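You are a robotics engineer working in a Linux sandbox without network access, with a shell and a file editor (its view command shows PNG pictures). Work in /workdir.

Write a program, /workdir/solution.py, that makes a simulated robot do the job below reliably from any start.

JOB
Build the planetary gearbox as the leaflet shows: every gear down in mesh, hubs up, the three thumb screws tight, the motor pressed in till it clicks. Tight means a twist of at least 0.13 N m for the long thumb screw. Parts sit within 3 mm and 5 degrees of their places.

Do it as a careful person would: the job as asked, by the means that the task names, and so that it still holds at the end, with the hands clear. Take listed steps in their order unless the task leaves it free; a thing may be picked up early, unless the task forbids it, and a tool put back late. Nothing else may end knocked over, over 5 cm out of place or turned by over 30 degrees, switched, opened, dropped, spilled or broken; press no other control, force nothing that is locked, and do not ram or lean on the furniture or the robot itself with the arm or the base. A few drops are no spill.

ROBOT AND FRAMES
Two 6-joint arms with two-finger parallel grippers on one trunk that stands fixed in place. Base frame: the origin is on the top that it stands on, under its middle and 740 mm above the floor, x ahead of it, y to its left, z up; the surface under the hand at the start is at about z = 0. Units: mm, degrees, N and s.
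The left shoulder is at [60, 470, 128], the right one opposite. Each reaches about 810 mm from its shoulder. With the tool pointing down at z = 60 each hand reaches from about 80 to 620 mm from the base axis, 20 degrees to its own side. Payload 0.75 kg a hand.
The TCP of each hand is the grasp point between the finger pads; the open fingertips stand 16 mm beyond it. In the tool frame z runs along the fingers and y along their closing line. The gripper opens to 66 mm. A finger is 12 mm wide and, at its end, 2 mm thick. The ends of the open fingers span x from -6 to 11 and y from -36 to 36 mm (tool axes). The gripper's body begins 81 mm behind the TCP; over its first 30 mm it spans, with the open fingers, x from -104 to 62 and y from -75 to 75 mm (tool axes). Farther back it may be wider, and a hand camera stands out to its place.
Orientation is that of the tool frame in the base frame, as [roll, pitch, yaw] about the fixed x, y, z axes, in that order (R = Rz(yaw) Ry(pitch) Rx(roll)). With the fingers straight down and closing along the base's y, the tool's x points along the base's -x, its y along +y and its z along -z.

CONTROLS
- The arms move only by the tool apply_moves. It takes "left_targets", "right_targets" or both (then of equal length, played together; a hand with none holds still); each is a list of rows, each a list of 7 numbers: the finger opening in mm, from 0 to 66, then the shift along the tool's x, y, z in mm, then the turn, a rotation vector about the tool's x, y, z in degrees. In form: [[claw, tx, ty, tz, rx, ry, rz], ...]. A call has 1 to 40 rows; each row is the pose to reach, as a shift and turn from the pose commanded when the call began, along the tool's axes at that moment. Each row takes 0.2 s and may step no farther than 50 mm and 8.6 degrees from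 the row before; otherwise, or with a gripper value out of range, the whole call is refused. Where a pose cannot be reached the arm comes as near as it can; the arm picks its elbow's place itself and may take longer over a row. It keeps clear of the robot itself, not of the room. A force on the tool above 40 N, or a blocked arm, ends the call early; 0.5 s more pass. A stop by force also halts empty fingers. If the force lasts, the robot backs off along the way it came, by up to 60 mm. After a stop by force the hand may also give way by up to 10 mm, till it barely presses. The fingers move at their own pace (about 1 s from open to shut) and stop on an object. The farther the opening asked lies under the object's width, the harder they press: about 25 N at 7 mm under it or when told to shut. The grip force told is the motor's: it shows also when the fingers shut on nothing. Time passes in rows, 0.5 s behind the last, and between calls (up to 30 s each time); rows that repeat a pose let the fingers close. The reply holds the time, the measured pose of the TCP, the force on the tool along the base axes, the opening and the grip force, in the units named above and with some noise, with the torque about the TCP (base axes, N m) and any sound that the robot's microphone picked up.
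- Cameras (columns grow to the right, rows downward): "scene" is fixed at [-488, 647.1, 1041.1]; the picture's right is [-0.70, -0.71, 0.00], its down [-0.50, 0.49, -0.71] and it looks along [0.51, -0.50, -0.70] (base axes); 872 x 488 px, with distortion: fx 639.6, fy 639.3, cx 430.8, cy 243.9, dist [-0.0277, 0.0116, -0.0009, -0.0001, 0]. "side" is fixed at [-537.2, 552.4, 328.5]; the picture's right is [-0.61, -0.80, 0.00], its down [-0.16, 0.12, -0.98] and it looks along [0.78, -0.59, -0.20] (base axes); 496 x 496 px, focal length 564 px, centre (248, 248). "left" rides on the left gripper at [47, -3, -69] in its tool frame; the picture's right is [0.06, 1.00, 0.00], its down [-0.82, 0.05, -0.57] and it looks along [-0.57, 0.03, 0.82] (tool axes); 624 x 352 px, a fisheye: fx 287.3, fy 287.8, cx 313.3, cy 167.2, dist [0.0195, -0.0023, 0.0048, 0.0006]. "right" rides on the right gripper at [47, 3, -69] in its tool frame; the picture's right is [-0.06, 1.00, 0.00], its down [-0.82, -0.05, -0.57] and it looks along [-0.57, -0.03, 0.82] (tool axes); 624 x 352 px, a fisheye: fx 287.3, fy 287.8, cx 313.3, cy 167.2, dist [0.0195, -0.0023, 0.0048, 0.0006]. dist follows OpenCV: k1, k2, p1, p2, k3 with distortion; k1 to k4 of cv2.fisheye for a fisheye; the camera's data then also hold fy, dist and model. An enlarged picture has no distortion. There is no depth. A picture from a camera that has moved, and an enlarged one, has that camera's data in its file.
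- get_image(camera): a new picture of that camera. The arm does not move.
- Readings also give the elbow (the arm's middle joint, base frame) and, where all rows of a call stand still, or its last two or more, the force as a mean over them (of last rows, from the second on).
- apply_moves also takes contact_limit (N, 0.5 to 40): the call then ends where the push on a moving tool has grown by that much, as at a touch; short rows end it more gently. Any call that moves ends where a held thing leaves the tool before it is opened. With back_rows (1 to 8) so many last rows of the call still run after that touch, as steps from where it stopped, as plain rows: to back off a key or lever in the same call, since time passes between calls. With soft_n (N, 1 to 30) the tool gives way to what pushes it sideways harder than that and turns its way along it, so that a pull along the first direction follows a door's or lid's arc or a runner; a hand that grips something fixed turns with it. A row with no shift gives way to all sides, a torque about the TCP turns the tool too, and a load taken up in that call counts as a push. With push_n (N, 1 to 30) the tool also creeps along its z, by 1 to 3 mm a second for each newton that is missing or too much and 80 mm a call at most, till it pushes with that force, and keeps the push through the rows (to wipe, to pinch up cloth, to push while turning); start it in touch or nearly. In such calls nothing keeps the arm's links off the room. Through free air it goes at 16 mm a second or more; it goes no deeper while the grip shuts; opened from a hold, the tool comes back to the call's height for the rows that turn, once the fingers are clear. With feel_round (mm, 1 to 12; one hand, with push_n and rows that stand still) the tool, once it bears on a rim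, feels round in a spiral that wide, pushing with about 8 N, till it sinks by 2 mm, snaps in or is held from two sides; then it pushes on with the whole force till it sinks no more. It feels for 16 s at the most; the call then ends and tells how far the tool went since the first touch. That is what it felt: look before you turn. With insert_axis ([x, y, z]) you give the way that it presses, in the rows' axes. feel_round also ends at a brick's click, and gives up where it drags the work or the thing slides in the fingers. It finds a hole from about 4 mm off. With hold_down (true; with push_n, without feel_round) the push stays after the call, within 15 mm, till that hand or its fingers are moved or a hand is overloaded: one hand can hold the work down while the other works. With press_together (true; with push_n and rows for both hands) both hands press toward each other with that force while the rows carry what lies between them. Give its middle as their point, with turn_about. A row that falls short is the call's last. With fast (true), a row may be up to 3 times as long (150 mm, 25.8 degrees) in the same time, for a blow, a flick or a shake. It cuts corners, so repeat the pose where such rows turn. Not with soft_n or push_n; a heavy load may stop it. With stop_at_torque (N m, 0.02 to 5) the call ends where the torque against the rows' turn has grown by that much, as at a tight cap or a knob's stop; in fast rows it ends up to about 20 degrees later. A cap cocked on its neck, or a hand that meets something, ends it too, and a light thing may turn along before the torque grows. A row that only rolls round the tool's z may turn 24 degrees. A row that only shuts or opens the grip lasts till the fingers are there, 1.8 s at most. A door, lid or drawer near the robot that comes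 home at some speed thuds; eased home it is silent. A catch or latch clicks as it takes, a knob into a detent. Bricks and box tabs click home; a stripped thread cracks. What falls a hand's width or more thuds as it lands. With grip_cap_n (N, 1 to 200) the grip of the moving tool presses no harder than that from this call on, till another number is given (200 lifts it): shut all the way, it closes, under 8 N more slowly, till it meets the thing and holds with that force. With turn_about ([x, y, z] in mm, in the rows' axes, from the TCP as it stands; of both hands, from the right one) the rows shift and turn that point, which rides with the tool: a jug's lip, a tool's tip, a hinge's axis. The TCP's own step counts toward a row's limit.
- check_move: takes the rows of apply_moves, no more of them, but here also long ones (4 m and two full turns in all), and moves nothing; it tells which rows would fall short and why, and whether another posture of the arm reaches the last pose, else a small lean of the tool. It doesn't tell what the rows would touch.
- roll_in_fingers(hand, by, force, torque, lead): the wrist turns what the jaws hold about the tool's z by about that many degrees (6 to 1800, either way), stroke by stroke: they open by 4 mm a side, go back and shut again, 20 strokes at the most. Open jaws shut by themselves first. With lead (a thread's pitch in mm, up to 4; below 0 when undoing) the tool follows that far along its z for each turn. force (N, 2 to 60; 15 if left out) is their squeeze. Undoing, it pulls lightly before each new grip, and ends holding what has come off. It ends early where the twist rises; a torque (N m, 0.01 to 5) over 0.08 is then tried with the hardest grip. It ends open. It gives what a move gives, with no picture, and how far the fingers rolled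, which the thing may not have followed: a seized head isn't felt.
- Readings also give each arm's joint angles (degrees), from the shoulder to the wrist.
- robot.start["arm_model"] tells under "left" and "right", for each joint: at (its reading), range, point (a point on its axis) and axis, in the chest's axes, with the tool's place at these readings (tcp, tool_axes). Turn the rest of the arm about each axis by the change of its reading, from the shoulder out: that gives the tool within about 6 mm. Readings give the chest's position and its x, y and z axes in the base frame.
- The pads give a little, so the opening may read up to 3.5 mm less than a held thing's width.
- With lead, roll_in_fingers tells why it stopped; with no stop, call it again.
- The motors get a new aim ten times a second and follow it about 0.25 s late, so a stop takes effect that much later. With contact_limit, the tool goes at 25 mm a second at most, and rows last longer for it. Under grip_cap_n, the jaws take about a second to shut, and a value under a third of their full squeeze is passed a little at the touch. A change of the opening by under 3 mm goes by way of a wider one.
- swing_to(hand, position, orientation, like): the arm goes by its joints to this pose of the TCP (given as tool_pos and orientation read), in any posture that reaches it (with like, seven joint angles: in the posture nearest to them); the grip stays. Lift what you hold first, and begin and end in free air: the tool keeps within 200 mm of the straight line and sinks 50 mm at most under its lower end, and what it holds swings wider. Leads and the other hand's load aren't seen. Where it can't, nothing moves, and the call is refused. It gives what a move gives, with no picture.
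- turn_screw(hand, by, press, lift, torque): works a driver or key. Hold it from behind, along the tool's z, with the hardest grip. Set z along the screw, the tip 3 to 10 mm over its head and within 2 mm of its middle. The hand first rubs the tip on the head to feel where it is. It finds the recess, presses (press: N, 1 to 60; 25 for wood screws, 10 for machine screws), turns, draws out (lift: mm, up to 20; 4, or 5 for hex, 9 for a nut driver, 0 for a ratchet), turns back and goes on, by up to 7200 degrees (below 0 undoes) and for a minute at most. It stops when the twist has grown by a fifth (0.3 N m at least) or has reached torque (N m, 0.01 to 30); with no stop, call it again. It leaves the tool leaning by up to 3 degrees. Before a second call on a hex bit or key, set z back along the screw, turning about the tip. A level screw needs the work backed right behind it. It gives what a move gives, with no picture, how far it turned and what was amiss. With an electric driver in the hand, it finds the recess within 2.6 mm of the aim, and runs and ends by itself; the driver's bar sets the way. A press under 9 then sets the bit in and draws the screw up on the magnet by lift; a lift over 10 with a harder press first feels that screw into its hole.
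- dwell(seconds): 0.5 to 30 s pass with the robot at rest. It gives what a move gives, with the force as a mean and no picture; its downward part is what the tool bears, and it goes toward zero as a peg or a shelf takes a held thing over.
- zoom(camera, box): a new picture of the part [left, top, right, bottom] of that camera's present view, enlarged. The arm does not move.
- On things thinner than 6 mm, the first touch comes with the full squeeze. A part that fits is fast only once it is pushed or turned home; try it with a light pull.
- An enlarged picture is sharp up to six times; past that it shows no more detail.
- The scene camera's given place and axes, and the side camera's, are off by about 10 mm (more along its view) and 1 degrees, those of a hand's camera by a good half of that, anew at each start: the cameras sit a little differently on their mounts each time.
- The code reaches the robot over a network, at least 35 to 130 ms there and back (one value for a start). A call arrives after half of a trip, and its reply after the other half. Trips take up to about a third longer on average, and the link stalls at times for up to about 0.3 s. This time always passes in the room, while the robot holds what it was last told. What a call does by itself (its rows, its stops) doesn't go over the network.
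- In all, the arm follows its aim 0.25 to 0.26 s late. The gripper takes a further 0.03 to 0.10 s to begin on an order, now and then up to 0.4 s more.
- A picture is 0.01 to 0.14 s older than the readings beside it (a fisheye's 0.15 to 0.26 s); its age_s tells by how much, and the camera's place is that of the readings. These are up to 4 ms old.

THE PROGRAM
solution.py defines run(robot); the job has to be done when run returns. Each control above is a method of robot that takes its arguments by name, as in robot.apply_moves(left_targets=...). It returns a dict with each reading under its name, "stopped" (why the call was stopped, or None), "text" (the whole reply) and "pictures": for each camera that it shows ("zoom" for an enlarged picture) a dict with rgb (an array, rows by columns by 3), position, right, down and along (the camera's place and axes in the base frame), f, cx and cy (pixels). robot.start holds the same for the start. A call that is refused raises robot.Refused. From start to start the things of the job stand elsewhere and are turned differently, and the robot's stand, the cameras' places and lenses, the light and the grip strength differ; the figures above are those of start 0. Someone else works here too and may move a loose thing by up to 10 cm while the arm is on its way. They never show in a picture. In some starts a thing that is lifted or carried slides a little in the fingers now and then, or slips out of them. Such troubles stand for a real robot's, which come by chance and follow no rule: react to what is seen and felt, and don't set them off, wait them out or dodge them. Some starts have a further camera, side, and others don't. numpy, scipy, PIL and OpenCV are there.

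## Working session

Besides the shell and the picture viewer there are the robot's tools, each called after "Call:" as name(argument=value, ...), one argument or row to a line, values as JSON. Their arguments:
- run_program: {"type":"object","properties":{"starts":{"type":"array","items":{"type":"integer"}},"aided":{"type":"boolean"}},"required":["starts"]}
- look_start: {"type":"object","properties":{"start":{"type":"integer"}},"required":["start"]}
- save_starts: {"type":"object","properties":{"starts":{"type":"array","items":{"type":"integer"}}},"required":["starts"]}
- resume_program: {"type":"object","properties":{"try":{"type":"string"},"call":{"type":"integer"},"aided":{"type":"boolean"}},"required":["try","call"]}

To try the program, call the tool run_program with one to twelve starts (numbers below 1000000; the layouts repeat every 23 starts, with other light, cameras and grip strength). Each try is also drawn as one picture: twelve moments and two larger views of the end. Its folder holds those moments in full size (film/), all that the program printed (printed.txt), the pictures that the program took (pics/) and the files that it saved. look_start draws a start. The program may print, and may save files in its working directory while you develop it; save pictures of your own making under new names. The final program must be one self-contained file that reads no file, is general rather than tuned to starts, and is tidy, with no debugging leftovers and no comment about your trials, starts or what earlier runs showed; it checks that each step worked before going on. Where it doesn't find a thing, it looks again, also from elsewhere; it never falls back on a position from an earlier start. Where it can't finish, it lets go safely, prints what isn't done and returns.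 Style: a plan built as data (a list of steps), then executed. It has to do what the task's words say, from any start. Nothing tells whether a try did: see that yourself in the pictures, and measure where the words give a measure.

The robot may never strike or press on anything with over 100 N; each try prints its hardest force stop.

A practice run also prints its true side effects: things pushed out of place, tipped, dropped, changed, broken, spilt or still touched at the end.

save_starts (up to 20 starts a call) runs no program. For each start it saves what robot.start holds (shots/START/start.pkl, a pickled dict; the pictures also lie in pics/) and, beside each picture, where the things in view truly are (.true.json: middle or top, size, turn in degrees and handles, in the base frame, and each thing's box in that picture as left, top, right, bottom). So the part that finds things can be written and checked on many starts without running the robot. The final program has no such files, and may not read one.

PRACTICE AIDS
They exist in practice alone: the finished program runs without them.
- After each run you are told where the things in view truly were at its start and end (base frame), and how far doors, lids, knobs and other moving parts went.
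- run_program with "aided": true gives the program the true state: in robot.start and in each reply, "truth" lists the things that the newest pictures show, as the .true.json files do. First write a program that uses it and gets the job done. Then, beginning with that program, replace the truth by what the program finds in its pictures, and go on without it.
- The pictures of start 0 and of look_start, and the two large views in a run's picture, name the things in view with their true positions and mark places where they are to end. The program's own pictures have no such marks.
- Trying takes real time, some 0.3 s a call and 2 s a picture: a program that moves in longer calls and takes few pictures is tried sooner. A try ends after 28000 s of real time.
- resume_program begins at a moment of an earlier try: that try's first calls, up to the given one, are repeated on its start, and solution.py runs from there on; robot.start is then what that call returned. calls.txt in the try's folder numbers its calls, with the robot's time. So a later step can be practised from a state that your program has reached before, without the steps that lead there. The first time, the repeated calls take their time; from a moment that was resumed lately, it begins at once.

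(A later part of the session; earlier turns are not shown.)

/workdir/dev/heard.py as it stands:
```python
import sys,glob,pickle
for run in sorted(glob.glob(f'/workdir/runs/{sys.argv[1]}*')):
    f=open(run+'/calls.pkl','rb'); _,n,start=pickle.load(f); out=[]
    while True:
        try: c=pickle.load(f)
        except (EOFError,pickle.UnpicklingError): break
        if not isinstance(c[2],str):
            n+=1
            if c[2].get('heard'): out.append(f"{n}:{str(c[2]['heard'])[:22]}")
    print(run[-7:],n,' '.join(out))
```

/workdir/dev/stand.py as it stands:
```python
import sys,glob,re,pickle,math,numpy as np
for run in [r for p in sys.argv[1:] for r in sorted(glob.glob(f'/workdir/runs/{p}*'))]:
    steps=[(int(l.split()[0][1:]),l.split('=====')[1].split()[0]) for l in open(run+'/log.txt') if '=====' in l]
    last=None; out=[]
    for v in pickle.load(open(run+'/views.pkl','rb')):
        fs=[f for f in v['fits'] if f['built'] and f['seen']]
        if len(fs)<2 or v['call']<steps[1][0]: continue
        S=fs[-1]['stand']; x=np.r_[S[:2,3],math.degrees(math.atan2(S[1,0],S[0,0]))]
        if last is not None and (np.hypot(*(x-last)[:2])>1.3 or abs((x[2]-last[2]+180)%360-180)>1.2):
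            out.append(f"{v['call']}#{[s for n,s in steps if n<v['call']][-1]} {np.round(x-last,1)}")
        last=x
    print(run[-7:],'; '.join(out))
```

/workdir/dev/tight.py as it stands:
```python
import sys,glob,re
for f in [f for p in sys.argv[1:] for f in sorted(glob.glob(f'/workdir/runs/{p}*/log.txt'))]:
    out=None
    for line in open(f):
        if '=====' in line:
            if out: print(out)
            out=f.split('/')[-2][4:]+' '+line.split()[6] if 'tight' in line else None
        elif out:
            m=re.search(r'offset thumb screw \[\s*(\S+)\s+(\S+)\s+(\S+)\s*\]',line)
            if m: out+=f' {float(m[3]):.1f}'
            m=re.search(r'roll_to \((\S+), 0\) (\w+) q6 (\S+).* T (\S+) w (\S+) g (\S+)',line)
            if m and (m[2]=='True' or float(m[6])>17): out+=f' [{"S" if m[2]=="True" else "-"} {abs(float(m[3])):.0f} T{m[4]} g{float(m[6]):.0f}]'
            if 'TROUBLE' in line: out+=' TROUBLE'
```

Call:
run_program(
  starts=[45,46,47,48,49,50,51,52,53,54,55,56],
)

```text
start 45: the program ran to its end; ended at 1216 s after 648 calls; force stops 0; side effects: none; picture: runs/031_start45/film.png
truly, at the start (base frame, mm): gearbox stand middle [164.0, 1.0, 20.0], turned -83.0 degrees; wide ball bearing middle [25.0, 140.0, 13.0], turned -90.0 degrees; blue planet carrier middle [45.0, 330.0, 33.0], turned -90.0 degrees; green planet carrier middle [45.0, 230.0, 29.0], turned -90.0 degrees; orange ring gear middle [180.0, 308.0, 23.0], turned -90.0 degrees; yellow planet gear middle [70.0, -138.0, 18.0], turned -93.0 degrees; yellow planet gear middle [67.0, -198.0, 18.0], turned -86.0 degrees; yellow planet gear middle [64.0, -258.0, 18.0], turned -79.0 degrees; orange ring gear middle [180.0, 172.0, 23.0], turned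 -90.0 degrees; yellow planet gear middle [10.0, -135.0, 18.0], turned -93.0 degrees; yellow planet gear middle [7.0, -195.0, 18.0], turned -86.0 degrees; yellow planet gear middle [4.0, -255.0, 18.0], turned -79.0 degrees; red sun gear middle [87.0, 140.0, 24.0], turned -90.0 degrees; grey gearbox lid middle [182.0, -179.0, 32.0], turned -93.0 degrees; long thumb screw middle [132.0, -357.0, 63.0], turned -93.0 degrees; long thumb screw middle [70.0, -354.0, 63.0], turned -93.0 degrees
truly, at the end (base frame, mm): gearbox stand middle [163.0, 2.0, 20.0], turned -83.0 degrees; wide ball bearing middle [163.0, 2.0, 40.0], turned -83.0 degrees; blue planet carrier middle [163.0, 2.0, 42.0], turned -25.0 degrees; green planet carrier middle [163.0, 2.0, 71.0], turned -33.0 degrees; orange ring gear middle [170.0, 3.0, 70.0], turned -83.0 degrees; yellow planet gear middle [150.0, 22.0, 59.0], turned -107.0 degrees; yellow planet gear middle [187.0, 4.0, 59.0], turned -78.0 degrees; yellow planet gear middle [150.0, -18.0, 84.0], turned -91.0 degrees; orange ring gear middle [170.0, 3.0, 45.0], turned -83.0 degrees; yellow planet gear middle [153.0, -20.0, 59.0], turned -108.0 degrees; yellow planet gear middle [152.0, 23.0, 84.0], turned -92.0 degrees; yellow planet gear middle [187.0, 1.0, 84.0], turned -93.0 degrees; red sun gear middle [163.0, 2.0, 91.0], turned -94.0 degrees; grey gearbox lid middle [173.0, 3.0, 103.0], turned -83.0 degrees; long thumb screw middle [211.0, 8.0, 79.0], turned -39.0 degrees; long thumb screw middle [134.0, 40.0, 79.0], turned -53.0 degrees
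The gearbox is built.
cpu 145

start 46: the program ran to its end; ended at 1438 s after 756 calls; force stops 0; side effects: none; picture: runs/031_start46/film.png
truly, at the start (base frame, mm): gearbox stand middle [195.0, -3.0, 20.0], turned -95.0 degrees; wide ball bearing middle [75.0, 140.0, 13.0], turned -90.0 degrees; blue planet carrier middle [95.0, 330.0, 33.0], turned -90.0 degrees; green planet carrier middle [95.0, 230.0, 29.0], turned -90.0 degrees; orange ring gear middle [230.0, 308.0, 23.0], turned -90.0 degrees; yellow planet gear middle [123.0, -144.0, 18.0], turned -94.0 degrees; yellow planet gear middle [119.0, -204.0, 18.0], turned -87.0 degrees; yellow planet gear middle [115.0, -264.0, 18.0], turned -80.0 degrees; orange ring gear middle [230.0, 172.0, 23.0], turned -90.0 degrees; yellow planet gear middle [63.0, -140.0, 18.0], turned -94.0 degrees; yellow planet gear middle [59.0, -200.0, 18.0], turned -87.0 degrees; yellow planet gear middle [55.0, -260.0, 18.0], turned -81.0 degrees; red sun gear middle [137.0, 140.0, 24.0], turned -90.0 degrees; grey gearbox lid middle [234.0, -188.0, 32.0], turned -94.0 degrees; long thumb screw middle [180.0, -363.0, 63.0], turned -94.0 degrees; long thumb screw middle [118.0, -359.0, 63.0], turned -94.0 degrees
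truly, at the end (base frame, mm): gearbox stand middle [194.0, -7.0, 20.0], turned -96.0 degrees; wide ball bearing middle [194.0, -7.0, 40.0], turned -82.0 degrees; blue planet carrier middle [194.0, -7.0, 42.0], turned -40.0 degrees; green planet carrier middle [194.0, -7.0, 71.0], turned -25.0 degrees; orange ring gear middle [201.0, -7.0, 70.0], turned -96.0 degrees; yellow planet gear middle [186.0, 15.0, 59.0], turned -87.0 degrees; yellow planet gear middle [217.0, -11.0, 59.0], turned -86.0 degrees; yellow planet gear middle [184.0, -29.0, 84.0], turned -86.0 degrees; orange ring gear middle [201.0, -8.0, 45.0], turned -96.0 degrees; yellow planet gear middle [178.0, -25.0, 59.0], turned -86.0 degrees; yellow planet gear middle [180.0, 13.0, 84.0], turned -89.0 degrees; yellow planet gear middle [217.0, -5.0, 84.0], turned -117.0 degrees; red sun gear middle [194.0, -7.0, 91.0], turned -82.0 degrees; grey gearbox lid middle [204.0, -8.0, 103.0], turned -96.0 degrees; long thumb screw middle [242.0, -12.0, 79.0], turned -55.0 degrees; long thumb screw middle [174.0, 37.0, 79.0], turned -21.0 degrees
The gearbox is built.
cpu 220

start 47: the program ran to its end; ended at 1205 s after 647 calls; force stops 0; side effects: none; picture: runs/031_start47/film.png
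truly, at the start (base frame, mm): gearbox stand middle [164.0, 3.0, 20.0], turned -99.0 degrees; wide ball bearing middle [75.0, 140.0, 13.0], turned -90.0 degrees; blue planet carrier middle [95.0, 330.0, 33.0], turned -90.0 degrees; green planet carrier middle [95.0, 230.0, 29.0], turned -90.0 degrees; orange ring gear middle [230.0, 308.0, 23.0], turned -90.0 degrees; yellow planet gear middle [123.0, -132.0, 18.0], turned -90.0 degrees; yellow planet gear middle [123.0, -192.0, 18.0], turned -83.0 degrees; yellow planet gear middle [123.0, -252.0, 18.0], turned -76.0 degrees; orange ring gear middle [230.0, 172.0, 23.0], turned -90.0 degrees; yellow planet gear middle [63.0, -132.0, 18.0], turned -90.0 degrees; yellow planet gear middle [63.0, -192.0, 18.0], turned -83.0 degrees; yellow planet gear middle [63.0, -252.0, 18.0], turned -76.0 degrees; red sun gear middle [137.0, 140.0, 24.0], turned -90.0 degrees; grey gearbox lid middle [237.0, -168.0, 32.0], turned -90.0 degrees; long thumb screw middle [195.0, -348.0, 63.0], turned -90.0 degrees; long thumb screw middle [133.0, -348.0, 63.0], turned -90.0 degrees
truly, at the end (base frame, mm): gearbox stand middle [163.0, 2.0, 20.0], turned -100.0 degrees; wide ball bearing middle [164.0, 2.0, 40.0], turned -86.0 degrees; blue planet carrier middle [164.0, 2.0, 42.0], turned -44.0 degrees; green planet carrier middle [163.0, 2.0, 71.0], turned -52.0 degrees; orange ring gear middle [170.0, 1.0, 70.0], turned -100.0 degrees; yellow planet gear middle [157.0, 25.0, 59.0], turned -94.0 degrees; yellow planet gear middle [187.0, -3.0, 59.0], turned -94.0 degrees; yellow planet gear middle [144.0, -12.0, 84.0], turned -76.0 degrees; orange ring gear middle [170.0, 1.0, 45.0], turned -100.0 degrees; yellow planet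 gear middle [147.0, -15.0, 59.0], turned -95.0 degrees; yellow planet gear middle [160.0, 26.0, 84.0], turned -75.0 degrees; yellow planet gear middle [185.0, -7.0, 84.0], turned -75.0 degrees; red sun gear middle [164.0, 2.0, 91.0], turned -89.0 degrees; grey gearbox lid middle [173.0, 0.0, 103.0], turned -100.0 degrees; long thumb screw middle [147.0, 47.0, 79.0], turned -59.0 degrees; long thumb screw middle [211.0, -6.0, 79.0], turned -40.0 degrees
The gearbox is built.
cpu 160

start 48: the program ran to its end; ended at 1214 s after 652 calls; force stops 0; side effects: none; picture: runs/031_start48/film.png
truly, at the start (base frame, mm): gearbox stand middle [227.0, -7.0, 20.0], turned -95.0 degrees; wide ball bearing middle [75.0, 140.0, 13.0], turned -90.0 degrees; blue planet carrier middle [95.0, 330.0, 33.0], turned -90.0 degrees; green planet carrier middle [95.0, 230.0, 29.0], turned -90.0 degrees; orange ring gear middle [230.0, 308.0, 23.0], turned -90.0 degrees; yellow planet gear middle [132.0, -152.0, 18.0], turned -89.0 degrees; yellow planet gear middle [133.0, -211.0, 18.0], turned -83.0 degrees; yellow planet gear middle [134.0, -271.0, 18.0], turned -75.0 degrees; orange ring gear middle [230.0, 172.0, 23.0], turned -90.0 degrees; yellow planet gear middle [71.0, -154.0, 18.0], turned -89.0 degrees; yellow planet gear middle [74.0, -211.0, 18.0], turned -82.0 degrees; yellow planet gear middle [75.0, -271.0, 18.0], turned -76.0 degrees; red sun gear middle [137.0, 140.0, 24.0], turned -90.0 degrees; grey gearbox lid middle [249.0, -184.0, 32.0], turned -90.0 degrees; long thumb screw middle [209.0, -362.0, 63.0], turned -91.0 degrees; long thumb screw middle [147.0, -361.0, 63.0], turned -93.0 degrees
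truly, at the end (base frame, mm): gearbox stand middle [228.0, -10.0, 20.0], turned -96.0 degrees; wide ball bearing middle [228.0, -10.0, 40.0], turned -82.0 degrees; blue planet carrier middle [228.0, -10.0, 42.0], turned -40.0 degrees; green planet carrier middle [228.0, -10.0, 71.0], turned -50.0 degrees; orange ring gear middle [234.0, -11.0, 70.0], turned -96.0 degrees; yellow planet gear middle [220.0, 12.0, 59.0], turned -90.0 degrees; yellow planet gear middle [251.0, -14.0, 59.0], turned -89.0 degrees; yellow planet gear middle [209.0, -26.0, 84.0], turned -101.0 degrees; orange ring gear middle [235.0, -11.0, 45.0], turned -96.0 degrees; yellow planet gear middle [212.0, -29.0, 59.0], turned -90.0 degrees; yellow planet gear middle [224.0, 13.0, 84.0], turned -69.0 degrees; yellow planet gear middle [250.0, -19.0, 84.0], turned -97.0 degrees; red sun gear middle [228.0, -10.0, 91.0], turned -93.0 degrees; grey gearbox lid middle [237.0, -11.0, 103.0], turned -96.0 degrees; long thumb screw middle [275.0, -15.0, 79.0], turned -91.0 degrees; long thumb screw middle [208.0, 34.0, 79.0], turned -58.0 degrees
The gearbox is built.
cpu 152

start 49: the program ran to its end; ended at 1231 s after 667 calls; force stops 0; side effects: none; picture: runs/031_start49/film.png
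truly, at the start (base frame, mm): gearbox stand middle [145.0, 4.0, 20.0], turned -89.0 degrees; wide ball bearing middle [25.0, 140.0, 13.0], turned -90.0 degrees; blue planet carrier middle [45.0, 330.0, 33.0], turned -90.0 degrees; green planet carrier middle [45.0, 230.0, 29.0], turned -90.0 degrees; orange ring gear middle [180.0, 308.0, 23.0], turned -90.0 degrees; yellow planet gear middle [67.0, -140.0, 18.0], turned -87.0 degrees; yellow planet gear middle [70.0, -199.0, 18.0], turned -81.0 degrees; yellow planet gear middle [72.0, -259.0, 18.0], turned -74.0 degrees; orange ring gear middle [180.0, 172.0, 23.0], turned -90.0 degrees; yellow planet gear middle [7.0, -143.0, 18.0], turned -88.0 degrees; yellow planet gear middle [10.0, -202.0, 18.0], turned -80.0 degrees; yellow planet gear middle [12.0, -262.0, 18.0], turned -74.0 degrees; red sun gear middle [87.0, 140.0, 24.0], turned -90.0 degrees; grey gearbox lid middle [182.0, -170.0, 32.0], turned -88.0 degrees; long thumb screw middle [148.0, -351.0, 63.0], turned -87.0 degrees; long thumb screw middle [86.0, -354.0, 63.0], turned -88.0 degrees
truly, at the end (base frame, mm): gearbox stand middle [144.0, 5.0, 20.0], turned -89.0 degrees; wide ball bearing middle [144.0, 5.0, 40.0], turned -87.0 degrees; blue planet carrier middle [144.0, 5.0, 42.0], turned -33.0 degrees; green planet carrier middle [144.0, 5.0, 71.0], turned -45.0 degrees; orange ring gear middle [151.0, 5.0, 70.0], turned -89.0 degrees; yellow planet gear middle [133.0, 26.0, 59.0], turned -83.0 degrees; yellow planet gear middle [168.0, 3.0, 59.0], turned -82.0 degrees; yellow planet gear middle [127.0, -12.0, 84.0], turned -90.0 degrees; orange ring gear middle [151.0, 5.0, 45.0], turned -89.0 degrees; yellow planet gear middle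 [131.0, -15.0, 59.0], turned -83.0 degrees; yellow planet gear middle [137.0, 28.0, 84.0], turned -90.0 degrees; yellow planet gear middle [167.0, -1.0, 84.0], turned -87.0 degrees; red sun gear middle [144.0, 5.0, 91.0], turned -90.0 degrees; grey gearbox lid middle [154.0, 5.0, 103.0], turned -89.0 degrees; long thumb screw middle [192.0, 5.0, 79.0], turned -46.0 degrees; long thumb screw middle [119.0, 46.0, 79.0], turned -39.0 degrees
The gearbox is built.
cpu 147

start 50: the program ran to its end; ended at 1422 s after 745 calls; force stops 0; side effects: none; picture: runs/031_start50/film.png
truly, at the start (base frame, mm): gearbox stand middle [160.0, 0.0, 20.0], turned -92.0 degrees; wide ball bearing middle [75.0, 140.0, 13.0], turned -90.0 degrees; blue planet carrier middle [95.0, 330.0, 33.0], turned -90.0 degrees; green planet carrier middle [95.0, 230.0, 29.0], turned -90.0 degrees; orange ring gear middle [230.0, 308.0, 23.0], turned -90.0 degrees; yellow planet gear middle [128.0, -151.0, 18.0], turned -89.0 degrees; yellow planet gear middle [129.0, -211.0, 18.0], turned -82.0 degrees; yellow planet gear middle [132.0, -269.0, 18.0], turned -75.0 degrees; orange ring gear middle [230.0, 172.0, 23.0], turned -90.0 degrees; yellow planet gear middle [67.0, -153.0, 18.0], turned -88.0 degrees; yellow planet gear middle [69.0, -213.0, 18.0], turned -81.0 degrees; yellow planet gear middle [71.0, -271.0, 18.0], turned -75.0 degrees; red sun gear middle [137.0, 140.0, 24.0], turned -90.0 degrees; grey gearbox lid middle [244.0, -183.0, 32.0], turned -89.0 degrees; long thumb screw middle [207.0, -363.0, 63.0], turned -89.0 degrees; long thumb screw middle [145.0, -362.0, 63.0], turned -91.0 degrees
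truly, at the end (base frame, mm): gearbox stand middle [160.0, -2.0, 20.0], turned -93.0 degrees; wide ball bearing middle [160.0, -3.0, 40.0], turned -100.0 degrees; blue planet carrier middle [160.0, -3.0, 42.0], turned -31.0 degrees; green planet carrier middle [160.0, -3.0, 71.0], turned -150.0 degrees; orange ring gear middle [167.0, -3.0, 70.0], turned -93.0 degrees; yellow planet gear middle [148.0, 18.0, 59.0], turned -96.0 degrees; yellow planet gear middle [184.0, -3.0, 59.0], turned -95.0 degrees; yellow planet gear middle [147.0, 18.0, 84.0], turned -101.0 degrees; orange ring gear middle [167.0, -3.0, 45.0], turned -93.0 degrees; yellow planet gear middle [147.0, -23.0, 59.0], turned -96.0 degrees; yellow planet gear middle [183.0, -2.0, 84.0], turned -70.0 degrees; yellow planet gear middle [148.0, -24.0, 84.0], turned -101.0 degrees; red sun gear middle [160.0, -3.0, 91.0], turned -77.0 degrees; grey gearbox lid middle [170.0, -3.0, 103.0], turned -93.0 degrees; long thumb screw middle [138.0, 40.0, 79.0], turned -51.0 degrees; long thumb screw middle [208.0, -5.0, 79.0], turned -29.0 degrees
The gearbox is built.
cpu 173

start 51: the program ran to its end; ended at 1374 s after 736 calls; force stops 0; side effects: none; picture: runs/031_start51/film.png
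truly, at the start (base frame, mm): gearbox stand middle [145.0, 3.0, 20.0], turned -81.0 degrees; wide ball bearing middle [25.0, 140.0, 13.0], turned -90.0 degrees; blue planet carrier middle [45.0, 330.0, 33.0], turned -90.0 degrees; green planet carrier middle [45.0, 230.0, 29.0], turned -90.0 degrees; orange ring gear middle [180.0, 308.0, 23.0], turned -90.0 degrees; yellow planet gear middle [73.0, -132.0, 18.0], turned -90.0 degrees; yellow planet gear middle [73.0, -192.0, 18.0], turned -83.0 degrees; yellow planet gear middle [73.0, -252.0, 18.0], turned -76.0 degrees; orange ring gear middle [180.0, 172.0, 23.0], turned -90.0 degrees; yellow planet gear middle [13.0, -132.0, 18.0], turned -90.0 degrees; yellow planet gear middle [13.0, -192.0, 18.0], turned -83.0 degrees; yellow planet gear middle [13.0, -252.0, 18.0], turned -76.0 degrees; red sun gear middle [87.0, 140.0, 24.0], turned -90.0 degrees; grey gearbox lid middle [187.0, -168.0, 32.0], turned -90.0 degrees; long thumb screw middle [145.0, -348.0, 63.0], turned -90.0 degrees; long thumb screw middle [83.0, -348.0, 63.0], turned -90.0 degrees
truly, at the end (base frame, mm): gearbox stand middle [145.0, 5.0, 20.0], turned -81.0 degrees; wide ball bearing middle [145.0, 4.0, 40.0], turned -87.0 degrees; blue planet carrier middle [145.0, 4.0, 42.0], turned -24.0 degrees; green planet carrier middle [145.0, 4.0, 71.0], turned -29.0 degrees; orange ring gear middle [152.0, 6.0, 70.0], turned -81.0 degrees; yellow planet gear middle [131.0, 23.0, 59.0], turned -77.0 degrees; yellow planet gear middle [168.0, 7.0, 59.0], turned -75.0 degrees; yellow planet gear middle [133.0, -17.0, 84.0], turned -67.0 degrees; orange ring gear middle [152.0, 6.0, 45.0], turned -81.0 degrees; yellow planet gear middle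 [135.0, -18.0, 59.0], turned -76.0 degrees; yellow planet gear middle [133.0, 25.0, 84.0], turned -95.0 degrees; yellow planet gear middle [169.0, 5.0, 84.0], turned -93.0 degrees; red sun gear middle [145.0, 5.0, 91.0], turned -83.0 degrees; grey gearbox lid middle [155.0, 6.0, 103.0], turned -81.0 degrees; long thumb screw middle [193.0, 12.0, 79.0], turned -32.0 degrees; long thumb screw middle [115.0, 42.0, 79.0], turned -51.0 degrees
The gearbox is built.
cpu 141

start 52: the program ran to its end; ended at 1221 s after 648 calls; force stops 0; side effects: none; picture: runs/031_start52/film.png
truly, at the start (base frame, mm): gearbox stand middle [174.0, -2.0, 20.0], turned -80.0 degrees; wide ball bearing middle [75.0, 140.0, 13.0], turned -90.0 degrees; blue planet carrier middle [95.0, 330.0, 33.0], turned -90.0 degrees; green planet carrier middle [95.0, 230.0, 29.0], turned -90.0 degrees; orange ring gear middle [230.0, 308.0, 23.0], turned -90.0 degrees; yellow planet gear middle [128.0, -134.0, 18.0], turned -92.0 degrees; yellow planet gear middle [126.0, -194.0, 18.0], turned -85.0 degrees; yellow planet gear middle [124.0, -254.0, 18.0], turned -78.0 degrees; orange ring gear middle [230.0, 172.0, 23.0], turned -90.0 degrees; yellow planet gear middle [68.0, -132.0, 18.0], turned -92.0 degrees; yellow planet gear middle [66.0, -192.0, 18.0], turned -85.0 degrees; yellow planet gear middle [64.0, -252.0, 18.0], turned -78.0 degrees; red sun gear middle [137.0, 140.0, 24.0], turned -90.0 degrees; grey gearbox lid middle [240.0, -174.0, 32.0], turned -92.0 degrees; long thumb screw middle [192.0, -353.0, 63.0], turned -92.0 degrees; long thumb screw middle [130.0, -351.0, 63.0], turned -92.0 degrees
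truly, at the end (base frame, mm): gearbox stand middle [174.0, -1.0, 20.0], turned -80.0 degrees; wide ball bearing middle [174.0, -2.0, 40.0], turned -85.0 degrees; blue planet carrier middle [174.0, -2.0, 42.0], turned -21.0 degrees; green planet carrier middle [174.0, -2.0, 71.0], turned -145.0 degrees; orange ring gear middle [181.0, 0.0, 70.0], turned -80.0 degrees; yellow planet gear middle [159.0, 17.0, 59.0], turned -109.0 degrees; yellow planet gear middle [198.0, 1.0, 84.0], turned -101.0 degrees; yellow planet gear middle [160.0, 18.0, 84.0], turned -70.0 degrees; orange ring gear middle [181.0, 0.0, 45.0], turned -80.0 degrees; yellow planet gear middle [165.0, -24.0, 59.0], turned -109.0 degrees; yellow planet gear middle [198.0, 2.0, 59.0], turned -108.0 degrees; yellow planet gear middle [164.0, -23.0, 84.0], turned -72.0 degrees; red sun gear middle [174.0, -1.0, 91.0], turned -100.0 degrees; grey gearbox lid middle [184.0, 1.0, 103.0], turned -80.0 degrees; long thumb screw middle [143.0, 36.0, 79.0], turned -46.0 degrees; long thumb screw middle [221.0, 7.0, 79.0], turned -45.0 degrees
The gearbox is built.
cpu 151

start 53: the program ran to its end; ended at 1079 s after 620 calls; force stops 0; side effects: none; picture: runs/031_start53/film.png
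truly, at the start (base frame, mm): gearbox stand middle [133.0, -7.0, 20.0], turned -88.0 degrees; wide ball bearing middle [25.0, 140.0, 13.0], turned -90.0 degrees; blue planet carrier middle [45.0, 330.0, 33.0], turned -90.0 degrees; green planet carrier middle [45.0, 230.0, 29.0], turned -90.0 degrees; orange ring gear middle [180.0, 308.0, 23.0], turned -90.0 degrees; yellow planet gear middle [75.0, -129.0, 18.0], turned -91.0 degrees; yellow planet gear middle [74.0, -189.0, 18.0], turned -84.0 degrees; yellow planet gear middle [73.0, -249.0, 18.0], turned -77.0 degrees; orange ring gear middle [180.0, 172.0, 23.0], turned -90.0 degrees; yellow planet gear middle [15.0, -127.0, 18.0], turned -91.0 degrees; yellow planet gear middle [14.0, -187.0, 18.0], turned -84.0 degrees; yellow planet gear middle [13.0, -247.0, 18.0], turned -77.0 degrees; red sun gear middle [87.0, 140.0, 24.0], turned -90.0 degrees; grey gearbox lid middle [188.0, -167.0, 32.0], turned -91.0 degrees; long thumb screw middle [142.0, -346.0, 63.0], turned -91.0 degrees; long thumb screw middle [80.0, -345.0, 63.0], turned -91.0 degrees
truly, at the end (base frame, mm): gearbox stand middle [133.0, -8.0, 20.0], turned -89.0 degrees; wide ball bearing middle [133.0, -8.0, 40.0], turned -88.0 degrees; blue planet carrier middle [133.0, -8.0, 42.0], turned -30.0 degrees; green planet carrier middle [133.0, -8.0, 71.0], turned -34.0 degrees; orange ring gear middle [140.0, -7.0, 70.0], turned -89.0 degrees; yellow planet gear middle [121.0, 13.0, 59.0], turned -87.0 degrees; yellow planet gear middle [156.0, -8.0, 59.0], turned -87.0 degrees; yellow planet gear middle [119.0, -28.0, 84.0], turned -79.0 degrees; orange ring gear middle [140.0, -7.0, 45.0], turned -89.0 degrees; yellow planet gear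 middle [121.0, -28.0, 59.0], turned -87.0 degrees; yellow planet gear middle [122.0, 14.0, 84.0], turned -79.0 degrees; yellow planet gear middle [157.0, -9.0, 84.0], turned -77.0 degrees; red sun gear middle [133.0, -7.0, 91.0], turned -81.0 degrees; grey gearbox lid middle [143.0, -7.0, 103.0], turned -89.0 degrees; long thumb screw middle [181.0, -7.0, 79.0], turned -54.0 degrees; long thumb screw middle [108.0, 33.0, 79.0], turned -66.0 degrees
The gearbox is built.
cpu 137

start 54: the program ran to its end; ended at 1255 s after 676 calls; force stops 0; side effects: none; picture: runs/031_start54/film.png
truly, at the start (base frame, mm): gearbox stand middle [170.0, -5.0, 20.0], turned -95.0 degrees; wide ball bearing middle [75.0, 140.0, 13.0], turned -90.0 degrees; blue planet carrier middle [95.0, 330.0, 33.0], turned -90.0 degrees; green planet carrier middle [95.0, 230.0, 29.0], turned -90.0 degrees; orange ring gear middle [230.0, 308.0, 23.0], turned -90.0 degrees; yellow planet gear middle [123.0, -132.0, 18.0], turned -90.0 degrees; yellow planet gear middle [123.0, -192.0, 18.0], turned -83.0 degrees; yellow planet gear middle [123.0, -252.0, 18.0], turned -76.0 degrees; orange ring gear middle [230.0, 172.0, 23.0], turned -90.0 degrees; yellow planet gear middle [63.0, -132.0, 18.0], turned -90.0 degrees; yellow planet gear middle [63.0, -192.0, 18.0], turned -83.0 degrees; yellow planet gear middle [63.0, -252.0, 18.0], turned -76.0 degrees; red sun gear middle [137.0, 140.0, 24.0], turned -90.0 degrees; grey gearbox lid middle [237.0, -168.0, 32.0], turned -90.0 degrees; long thumb screw middle [195.0, -348.0, 63.0], turned -90.0 degrees; long thumb screw middle [133.0, -348.0, 63.0], turned -90.0 degrees
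truly, at the end (base frame, mm): gearbox stand middle [170.0, -8.0, 20.0], turned -97.0 degrees; wide ball bearing middle [170.0, -8.0, 40.0], turned -82.0 degrees; blue planet carrier middle [170.0, -8.0, 42.0], turned -38.0 degrees; green planet carrier middle [170.0, -8.0, 71.0], turned -44.0 degrees; orange ring gear middle [177.0, -8.0, 70.0], turned -97.0 degrees; yellow planet gear middle [161.0, 14.0, 59.0], turned -95.0 degrees; yellow planet gear middle [193.0, -11.0, 59.0], turned -93.0 degrees; yellow planet gear middle [153.0, -25.0, 84.0], turned -83.0 degrees; orange ring gear middle [177.0, -8.0, 45.0], turned -97.0 degrees; yellow planet gear middle [155.0, -27.0, 59.0], turned -94.0 degrees; yellow planet gear middle [163.0, 15.0, 84.0], turned -83.0 degrees; yellow planet gear middle [193.0, -14.0, 84.0], turned -81.0 degrees; red sun gear middle [170.0, -8.0, 91.0], turned -97.0 degrees; grey gearbox lid middle [180.0, -9.0, 103.0], turned -97.0 degrees; long thumb screw middle [151.0, 36.0, 79.0], turned -56.0 degrees; long thumb screw middle [218.0, -14.0, 79.0], turned -85.0 degrees
The gearbox is built.
cpu 143

start 55: the program ran to its end; ended at 1342 s after 725 calls; force stops 0; side effects: none; picture: runs/031_start55/film.png
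truly, at the start (base frame, mm): gearbox stand middle [136.0, -4.0, 20.0], turned -83.0 degrees; wide ball bearing middle [25.0, 140.0, 13.0], turned -90.0 degrees; blue planet carrier middle [45.0, 330.0, 33.0], turned -90.0 degrees; green planet carrier middle [45.0, 230.0, 29.0], turned -90.0 degrees; orange ring gear middle [180.0, 308.0, 23.0], turned -90.0 degrees; yellow planet gear middle [73.0, -132.0, 18.0], turned -90.0 degrees; yellow planet gear middle [73.0, -192.0, 18.0], turned -83.0 degrees; yellow planet gear middle [73.0, -252.0, 18.0], turned -76.0 degrees; orange ring gear middle [180.0, 172.0, 23.0], turned -90.0 degrees; yellow planet gear middle [13.0, -132.0, 18.0], turned -90.0 degrees; yellow planet gear middle [13.0, -192.0, 18.0], turned -83.0 degrees; yellow planet gear middle [13.0, -252.0, 18.0], turned -76.0 degrees; red sun gear middle [87.0, 140.0, 24.0], turned -90.0 degrees; grey gearbox lid middle [187.0, -168.0, 32.0], turned -90.0 degrees; long thumb screw middle [145.0, -348.0, 63.0], turned -90.0 degrees; long thumb screw middle [83.0, -348.0, 63.0], turned -90.0 degrees
truly, at the end (base frame, mm): gearbox stand middle [136.0, -4.0, 20.0], turned -83.0 degrees; wide ball bearing middle [136.0, -4.0, 40.0], turned -82.0 degrees; blue planet carrier middle [136.0, -5.0, 42.0], turned -20.0 degrees; green planet carrier middle [136.0, -5.0, 71.0], turned -133.0 degrees; orange ring gear middle [142.0, -3.0, 70.0], turned -83.0 degrees; yellow planet gear middle [121.0, 14.0, 59.0], turned -86.0 degrees; yellow planet gear middle [159.0, -1.0, 59.0], turned -86.0 degrees; yellow planet gear middle [119.0, 12.0, 84.0], turned -71.0 degrees; orange ring gear middle [143.0, -3.0, 45.0], turned -83.0 degrees; yellow planet gear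 middle [127.0, -27.0, 59.0], turned -88.0 degrees; yellow planet gear middle [159.0, 3.0, 84.0], turned -70.0 degrees; yellow planet gear middle [130.0, -28.0, 84.0], turned -74.0 degrees; red sun gear middle [136.0, -4.0, 91.0], turned -75.0 degrees; grey gearbox lid middle [145.0, -2.0, 103.0], turned -83.0 degrees; long thumb screw middle [183.0, 2.0, 79.0], turned -29.0 degrees; long thumb screw middle [107.0, 34.0, 79.0], turned -53.0 degrees
The gearbox is built.
cpu 148

start 56: the program ran to its end; ended at 1286 s after 674 calls; force stops 0; side effects: none; picture: runs/031_start56/film.png
truly, at the start (base frame, mm): gearbox stand middle [181.0, 2.0, 20.0], turned -83.0 degrees; wide ball bearing middle [25.0, 140.0, 13.0], turned -90.0 degrees; blue planet carrier middle [45.0, 330.0, 33.0], turned -90.0 degrees; green planet carrier middle [45.0, 230.0, 29.0], turned -90.0 degrees; orange ring gear middle [180.0, 308.0, 23.0], turned -90.0 degrees; yellow planet gear middle [73.0, -132.0, 18.0], turned -90.0 degrees; yellow planet gear middle [73.0, -192.0, 18.0], turned -83.0 degrees; yellow planet gear middle [73.0, -252.0, 18.0], turned -76.0 degrees; orange ring gear middle [180.0, 172.0, 23.0], turned -90.0 degrees; yellow planet gear middle [13.0, -132.0, 18.0], turned -90.0 degrees; yellow planet gear middle [13.0, -192.0, 18.0], turned -83.0 degrees; yellow planet gear middle [13.0, -252.0, 18.0], turned -76.0 degrees; red sun gear middle [87.0, 140.0, 24.0], turned -90.0 degrees; grey gearbox lid middle [187.0, -168.0, 32.0], turned -90.0 degrees; long thumb screw middle [145.0, -348.0, 63.0], turned -90.0 degrees; long thumb screw middle [83.0, -348.0, 63.0], turned -90.0 degrees
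truly, at the end (base frame, mm): gearbox stand middle [182.0, 3.0, 20.0], turned -83.0 degrees; wide ball bearing middle [182.0, 3.0, 40.0], turned -82.0 degrees; blue planet carrier middle [182.0, 3.0, 42.0], turned -24.0 degrees; green planet carrier middle [182.0, 2.0, 71.0], turned -26.0 degrees; orange ring gear middle [188.0, 4.0, 70.0], turned -83.0 degrees; yellow planet gear middle [168.0, 22.0, 59.0], turned -80.0 degrees; yellow planet gear middle [205.0, 5.0, 59.0], turned -80.0 degrees; yellow planet gear middle [171.0, -19.0, 84.0], turned -79.0 degrees; orange ring gear middle [188.0, 4.0, 45.0], turned -83.0 degrees; yellow planet gear middle [172.0, -19.0, 59.0], turned -84.0 degrees; yellow planet gear middle [168.0, 22.0, 84.0], turned -77.0 degrees; yellow planet gear middle [205.0, 4.0, 84.0], turned -74.0 degrees; red sun gear middle [182.0, 3.0, 91.0], turned -95.0 degrees; grey gearbox lid middle [191.0, 4.0, 103.0], turned -83.0 degrees; long thumb screw middle [229.0, 9.0, 79.0], turned -52.0 degrees; long thumb screw middle [153.0, 41.0, 79.0], turned -54.0 degrees
The gearbox is built.
cpu 180
```

```bash
cd /workdir; for r in runs/031_*; do echo "== $r $(grep 'END real' $r/log.txt | cut -c1-40)"; grep "TROUBLE\|sits False\|set down" $r/log.txt | cut -c1-140; done; python3 dev/heard.py 031; python3 dev/stand.py 031
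```

```text
== runs/031_start45 [648 1216s] END real 3217
== runs/031_start46 [756 1438s] END real 3650
[645 1207s]   TROUBLE in travel : the right arm did not get through: stopped in row 15 (right hand): the held thing left the tool; the comma
== runs/031_start47 [647 1205s] END real 3229
== runs/031_start48 [652 1214s] END real 3305
== runs/031_start49 [667 1231s] END real 3239
== runs/031_start50 [745 1422s] END real 3535
[256 466s]   sits False
[437 780s]   TROUBLE in resight : the lid is no longer where it was
== runs/031_start51 [736 1374s] END real 3442
== runs/031_start52 [648 1221s] END real 3118
[208 374s]   TROUBLE in resight : the planet gear is no longer where it was
== runs/031_start53 [620 1079s] END real 2920
== runs/031_start54 [676 1255s] END real 3178
== runs/031_start55 [725 1342s] END real 3232
== runs/031_start56 [674 1286s] END real 3148
[236 423s]   TROUBLE in travel : the left arm did not get through: stopped in row 23 (left hand): the held thing left the tool; the commande
[245 431s]   sits False
start45 648 641:snap
start46 756 
start47 647 640:snap
start48 652 645:snap
start49 667 660:snap
start50 745 738:snap
start51 736 729:snap
start52 648 641:snap
start53 620 613:snap
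start54 676 669:snap
start55 725 718:snap
start56 674 667:snap
start45 369#11 [2.  1.1 0. ]; 373#11 [-1.7 -1.  -0.1]
start46 562#18 [ 1.7 -2.  -2.2]
start47 354#11 [1.3 1.  0.1]
start48 540#18 [ 0.9 -2.2 -1.2]
start49 
start50 628#18 [ 1.1 -1.  -1.4]
start51 
start52 
start53 
start54 567#18 [ 1.3 -1.8 -1.7]
start55 
start56 
```

```bash
cd /workdir && python3 dev/tight.py 031 | cut -c1-150; for r in runs/031_*; do grep "offset motor" $r/log.txt | tail -1 | cut -c1-90; done; diff -rq src /tmp/src_bak_0245 && echo "src unchanged"
```

```text
start45 1 -0.4 -1.0 -1.7 -2.6 -3.6 [S 12 T-0.1 g33] [- 49 T0.21 g33] -4.5
start45 2 -0.6 -1.0 -1.8 -2.7 -3.5 [S 12 T-0.1 g33] [- 50 T0.23 g33] -4.6
start45 3 -0.8 -1.3 -2.3 -3.2 -3.9 [S 9 T-0.1 g33] [- 47 T0.27 g33] -4.6
start46 1 -0.6 -1.3 -2.0 -3.0 -3.7 [S 14 T-0.14 g33] [- 52 T0.22 g33] -4.8
start46 2 -0.6 -1.2 -2.0 -2.9 -3.7 [S 18 T-0.11 g33] [- 56 T0.12 g33] -4.3
start46 3 -0.6 -1.0 -1.8 -2.8 -3.7 [S 14 T-0.16 g33] [- 52 T0.1 g33] -4.4
start47 1 -0.6 -1.3 -2.5 -3.2 -3.9 [S 12 T-0.1 g33] [- 49 T0.23 g33] -4.7
start47 2 -0.6 -1.1 -1.7 -2.6 -3.4 [S 17 T-0.16 g33] [- 55 T0.12 g33] -4.6
start47 3 -0.8 -1.4 -2.2 -3.3 -4.1 [S 7 T-0.11 g33] [- 44 T0.24 g33] -4.6
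start48 1 -0.3 -1.0 -1.8 -2.8 -3.6 [S 14 T-0.12 g33] [- 52 T0.17 g34] -4.5
start48 2 -0.2 -1.0 -1.8 -2.6 -3.5 [S 10 T-0.18 g33] [- 47 T0.21 g33] -4.4
start48 3 -0.8 -1.1 -1.9 -2.7 -3.7 [S 18 T-0.16 g33] [- 56 T0.08 g34] -4.4
start49 1 -0.5 -1.2 -2.1 -2.9 -4.3 [- 50 T0.03 g33] [- 10 T0.06 g34] [S 30 T-0.16 g33] [- 68 T0.14 g33] -4.7
start49 2 -0.6 -1.2 -2.0 -2.8 -3.8 [S 15 T-0.16 g33] [- 52 T0.11 g32] -4.9
start49 3 -0.7 -1.2 -2.1 -2.9 -3.8 [S 14 T-0.11 g33] [- 52 T0.21 g33] -4.6
start50 1 -0.7 -1.5 -2.3 -3.2 -4.1 [- 50 T0.04 g33] [- 10 T0.04 g32] [S 30 T-0.11 g34] [- 68 T0.19 g33] -4.4
start50 2 -0.6 -1.3 -1.9 -2.1 -3.5 [S 14 T-0.09 g33] [- 52 T0.22 g32] -4.6
start50 3 -0.6 -1.3 -2.0 -3.0 -4.0 [S 9 T-0.16 g33] [- 46 T0.21 g33] -4.5
start51 1 -0.5 -1.1 -2.0 -2.7 -3.7 [S 29 T-0.13 g27] [- 66 T0.2 g27] -4.2
start51 2 -0.6 -1.2 -1.9 -2.9 -3.9 [S 14 T-0.05 g27] [- 52 T0.26 g27] -4.5
start51 3 -0.4 -0.8 -1.8 -2.6 -3.5 [S 28 T-0.14 g28] [- 66 T0.22 g27] -4.5
start52 1 -0.6 -1.3 -2.0 -3.0 -3.8 [S 16 T-0.04 g26] [- 54 T0.21 g26] -4.8
start52 2 -0.7 -1.1 -1.9 -2.8 -3.7 [S 11 T-0.04 g26] [- 49 T0.18 g26] -4.5
start52 3 -0.6 -1.2 -1.8 -2.9 -3.4 [S 16 T-0.06 g26] [- 54 T0.16 g26] -4.4
start53 1 -0.7 -1.3 -2.0 -2.7 -3.7 [S 22 T-0.09 g28] [- 59 T0.2 g28] -4.5
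start53 2 -0.5 -1.2 -2.0 -2.8 -3.6 [S 18 T-0.1 g28] [- 55 T0.21 g28] -4.4
start53 3 -0.5 -1.2 -2.0 -3.1 -4.0 [S 30 T-0.06 g28] [- 68 T0.21 g28] -4.5
start54 1 -0.7 -1.3 -2.1 -2.9 -3.7 [S 14 T-0.07 g32] [- 52 T0.22 g32] -4.8
start54 2 -0.5 -1.1 -1.9 -3.0 -3.8 [S 14 T-0.14 g32] [- 52 T0.16 g32] -4.3
start54 3 -0.6 -1.4 -2.3 -3.1 -4.0 [S 13 T-0.12 g32] [- 50 T0.18 g31] -4.8
start55 1 -0.7 -1.4 -2.1 -3.1 -3.8 [S 18 T-0.09 g34] [- 56 T0.14 g33] -5.0
start55 2 -0.7 -1.3 -2.1 -2.7 -3.8 [S 16 T-0.08 g33] [- 54 T0.24 g32] -4.6
start55 3 -0.5 -1.1 -1.8 -2.7 -3.5 [S 8 T-0.11 g33] [- 46 T0.12 g33] -4.7
start56 1 -0.4 -0.8 -1.6 -2.5 -3.5 [S 17 T-0.06 g33] [- 55 T0.1 g33] -4.5
start56 2 -0.4 -1.1 -1.9 -2.7 -3.6 [S 12 T-0.16 g33] [- 50 T0.09 g33] -4.5
start56 3 -0.9 -1.6 -2.4 -3.1 -4.2 [- 50 T0.05 g33] [- 10 T0.02 g33] [S 31 T-0.14 g33] [- 68 T0.26 g33] -4.7
[647 1210s]   offset motor [-0.07  0.11  0.21] tilt 0.2 turn -0.1
[755 1432s]   offset motor [ 0.56  0.68 -0.07] tilt 1.0 turn 0.0
[646 1199s]   offset motor [-0.18  0.16  0.56] tilt 0.4 turn -0.1
[651 1208s]   offset motor [-0.24  0.28  0.78] tilt 0.2 turn 0.0
[666 1225s]   offset motor [-0.03  0.17  0.21] tilt 0.1 turn 0.0
[744 1416s]   offset motor [ 0.03 -0.02  0.34] tilt 0.1 turn -0.4
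[735 1367s]   offset motor [-0.12 -0.11  0.61] tilt 0.1 turn 0.3
[647 1214s]   offset motor [-0.01  0.02  0.53] tilt 0.0 turn 0.0
[619 1073s]   offset motor [-0.07  0.01  0.33] tilt 0.1 turn 0.2
[675 1249s]   offset motor [-0.03  0.14  0.29] tilt 0.2 turn 0.0
[724 1336s]   offset motor [-0.01  0.08  0.4 ] tilt 0.2 turn 0.1
[673 1280s]   offset motor [ 0.26 -0.39  0.62] tilt 0.8 turn -0.1
src unchanged
```

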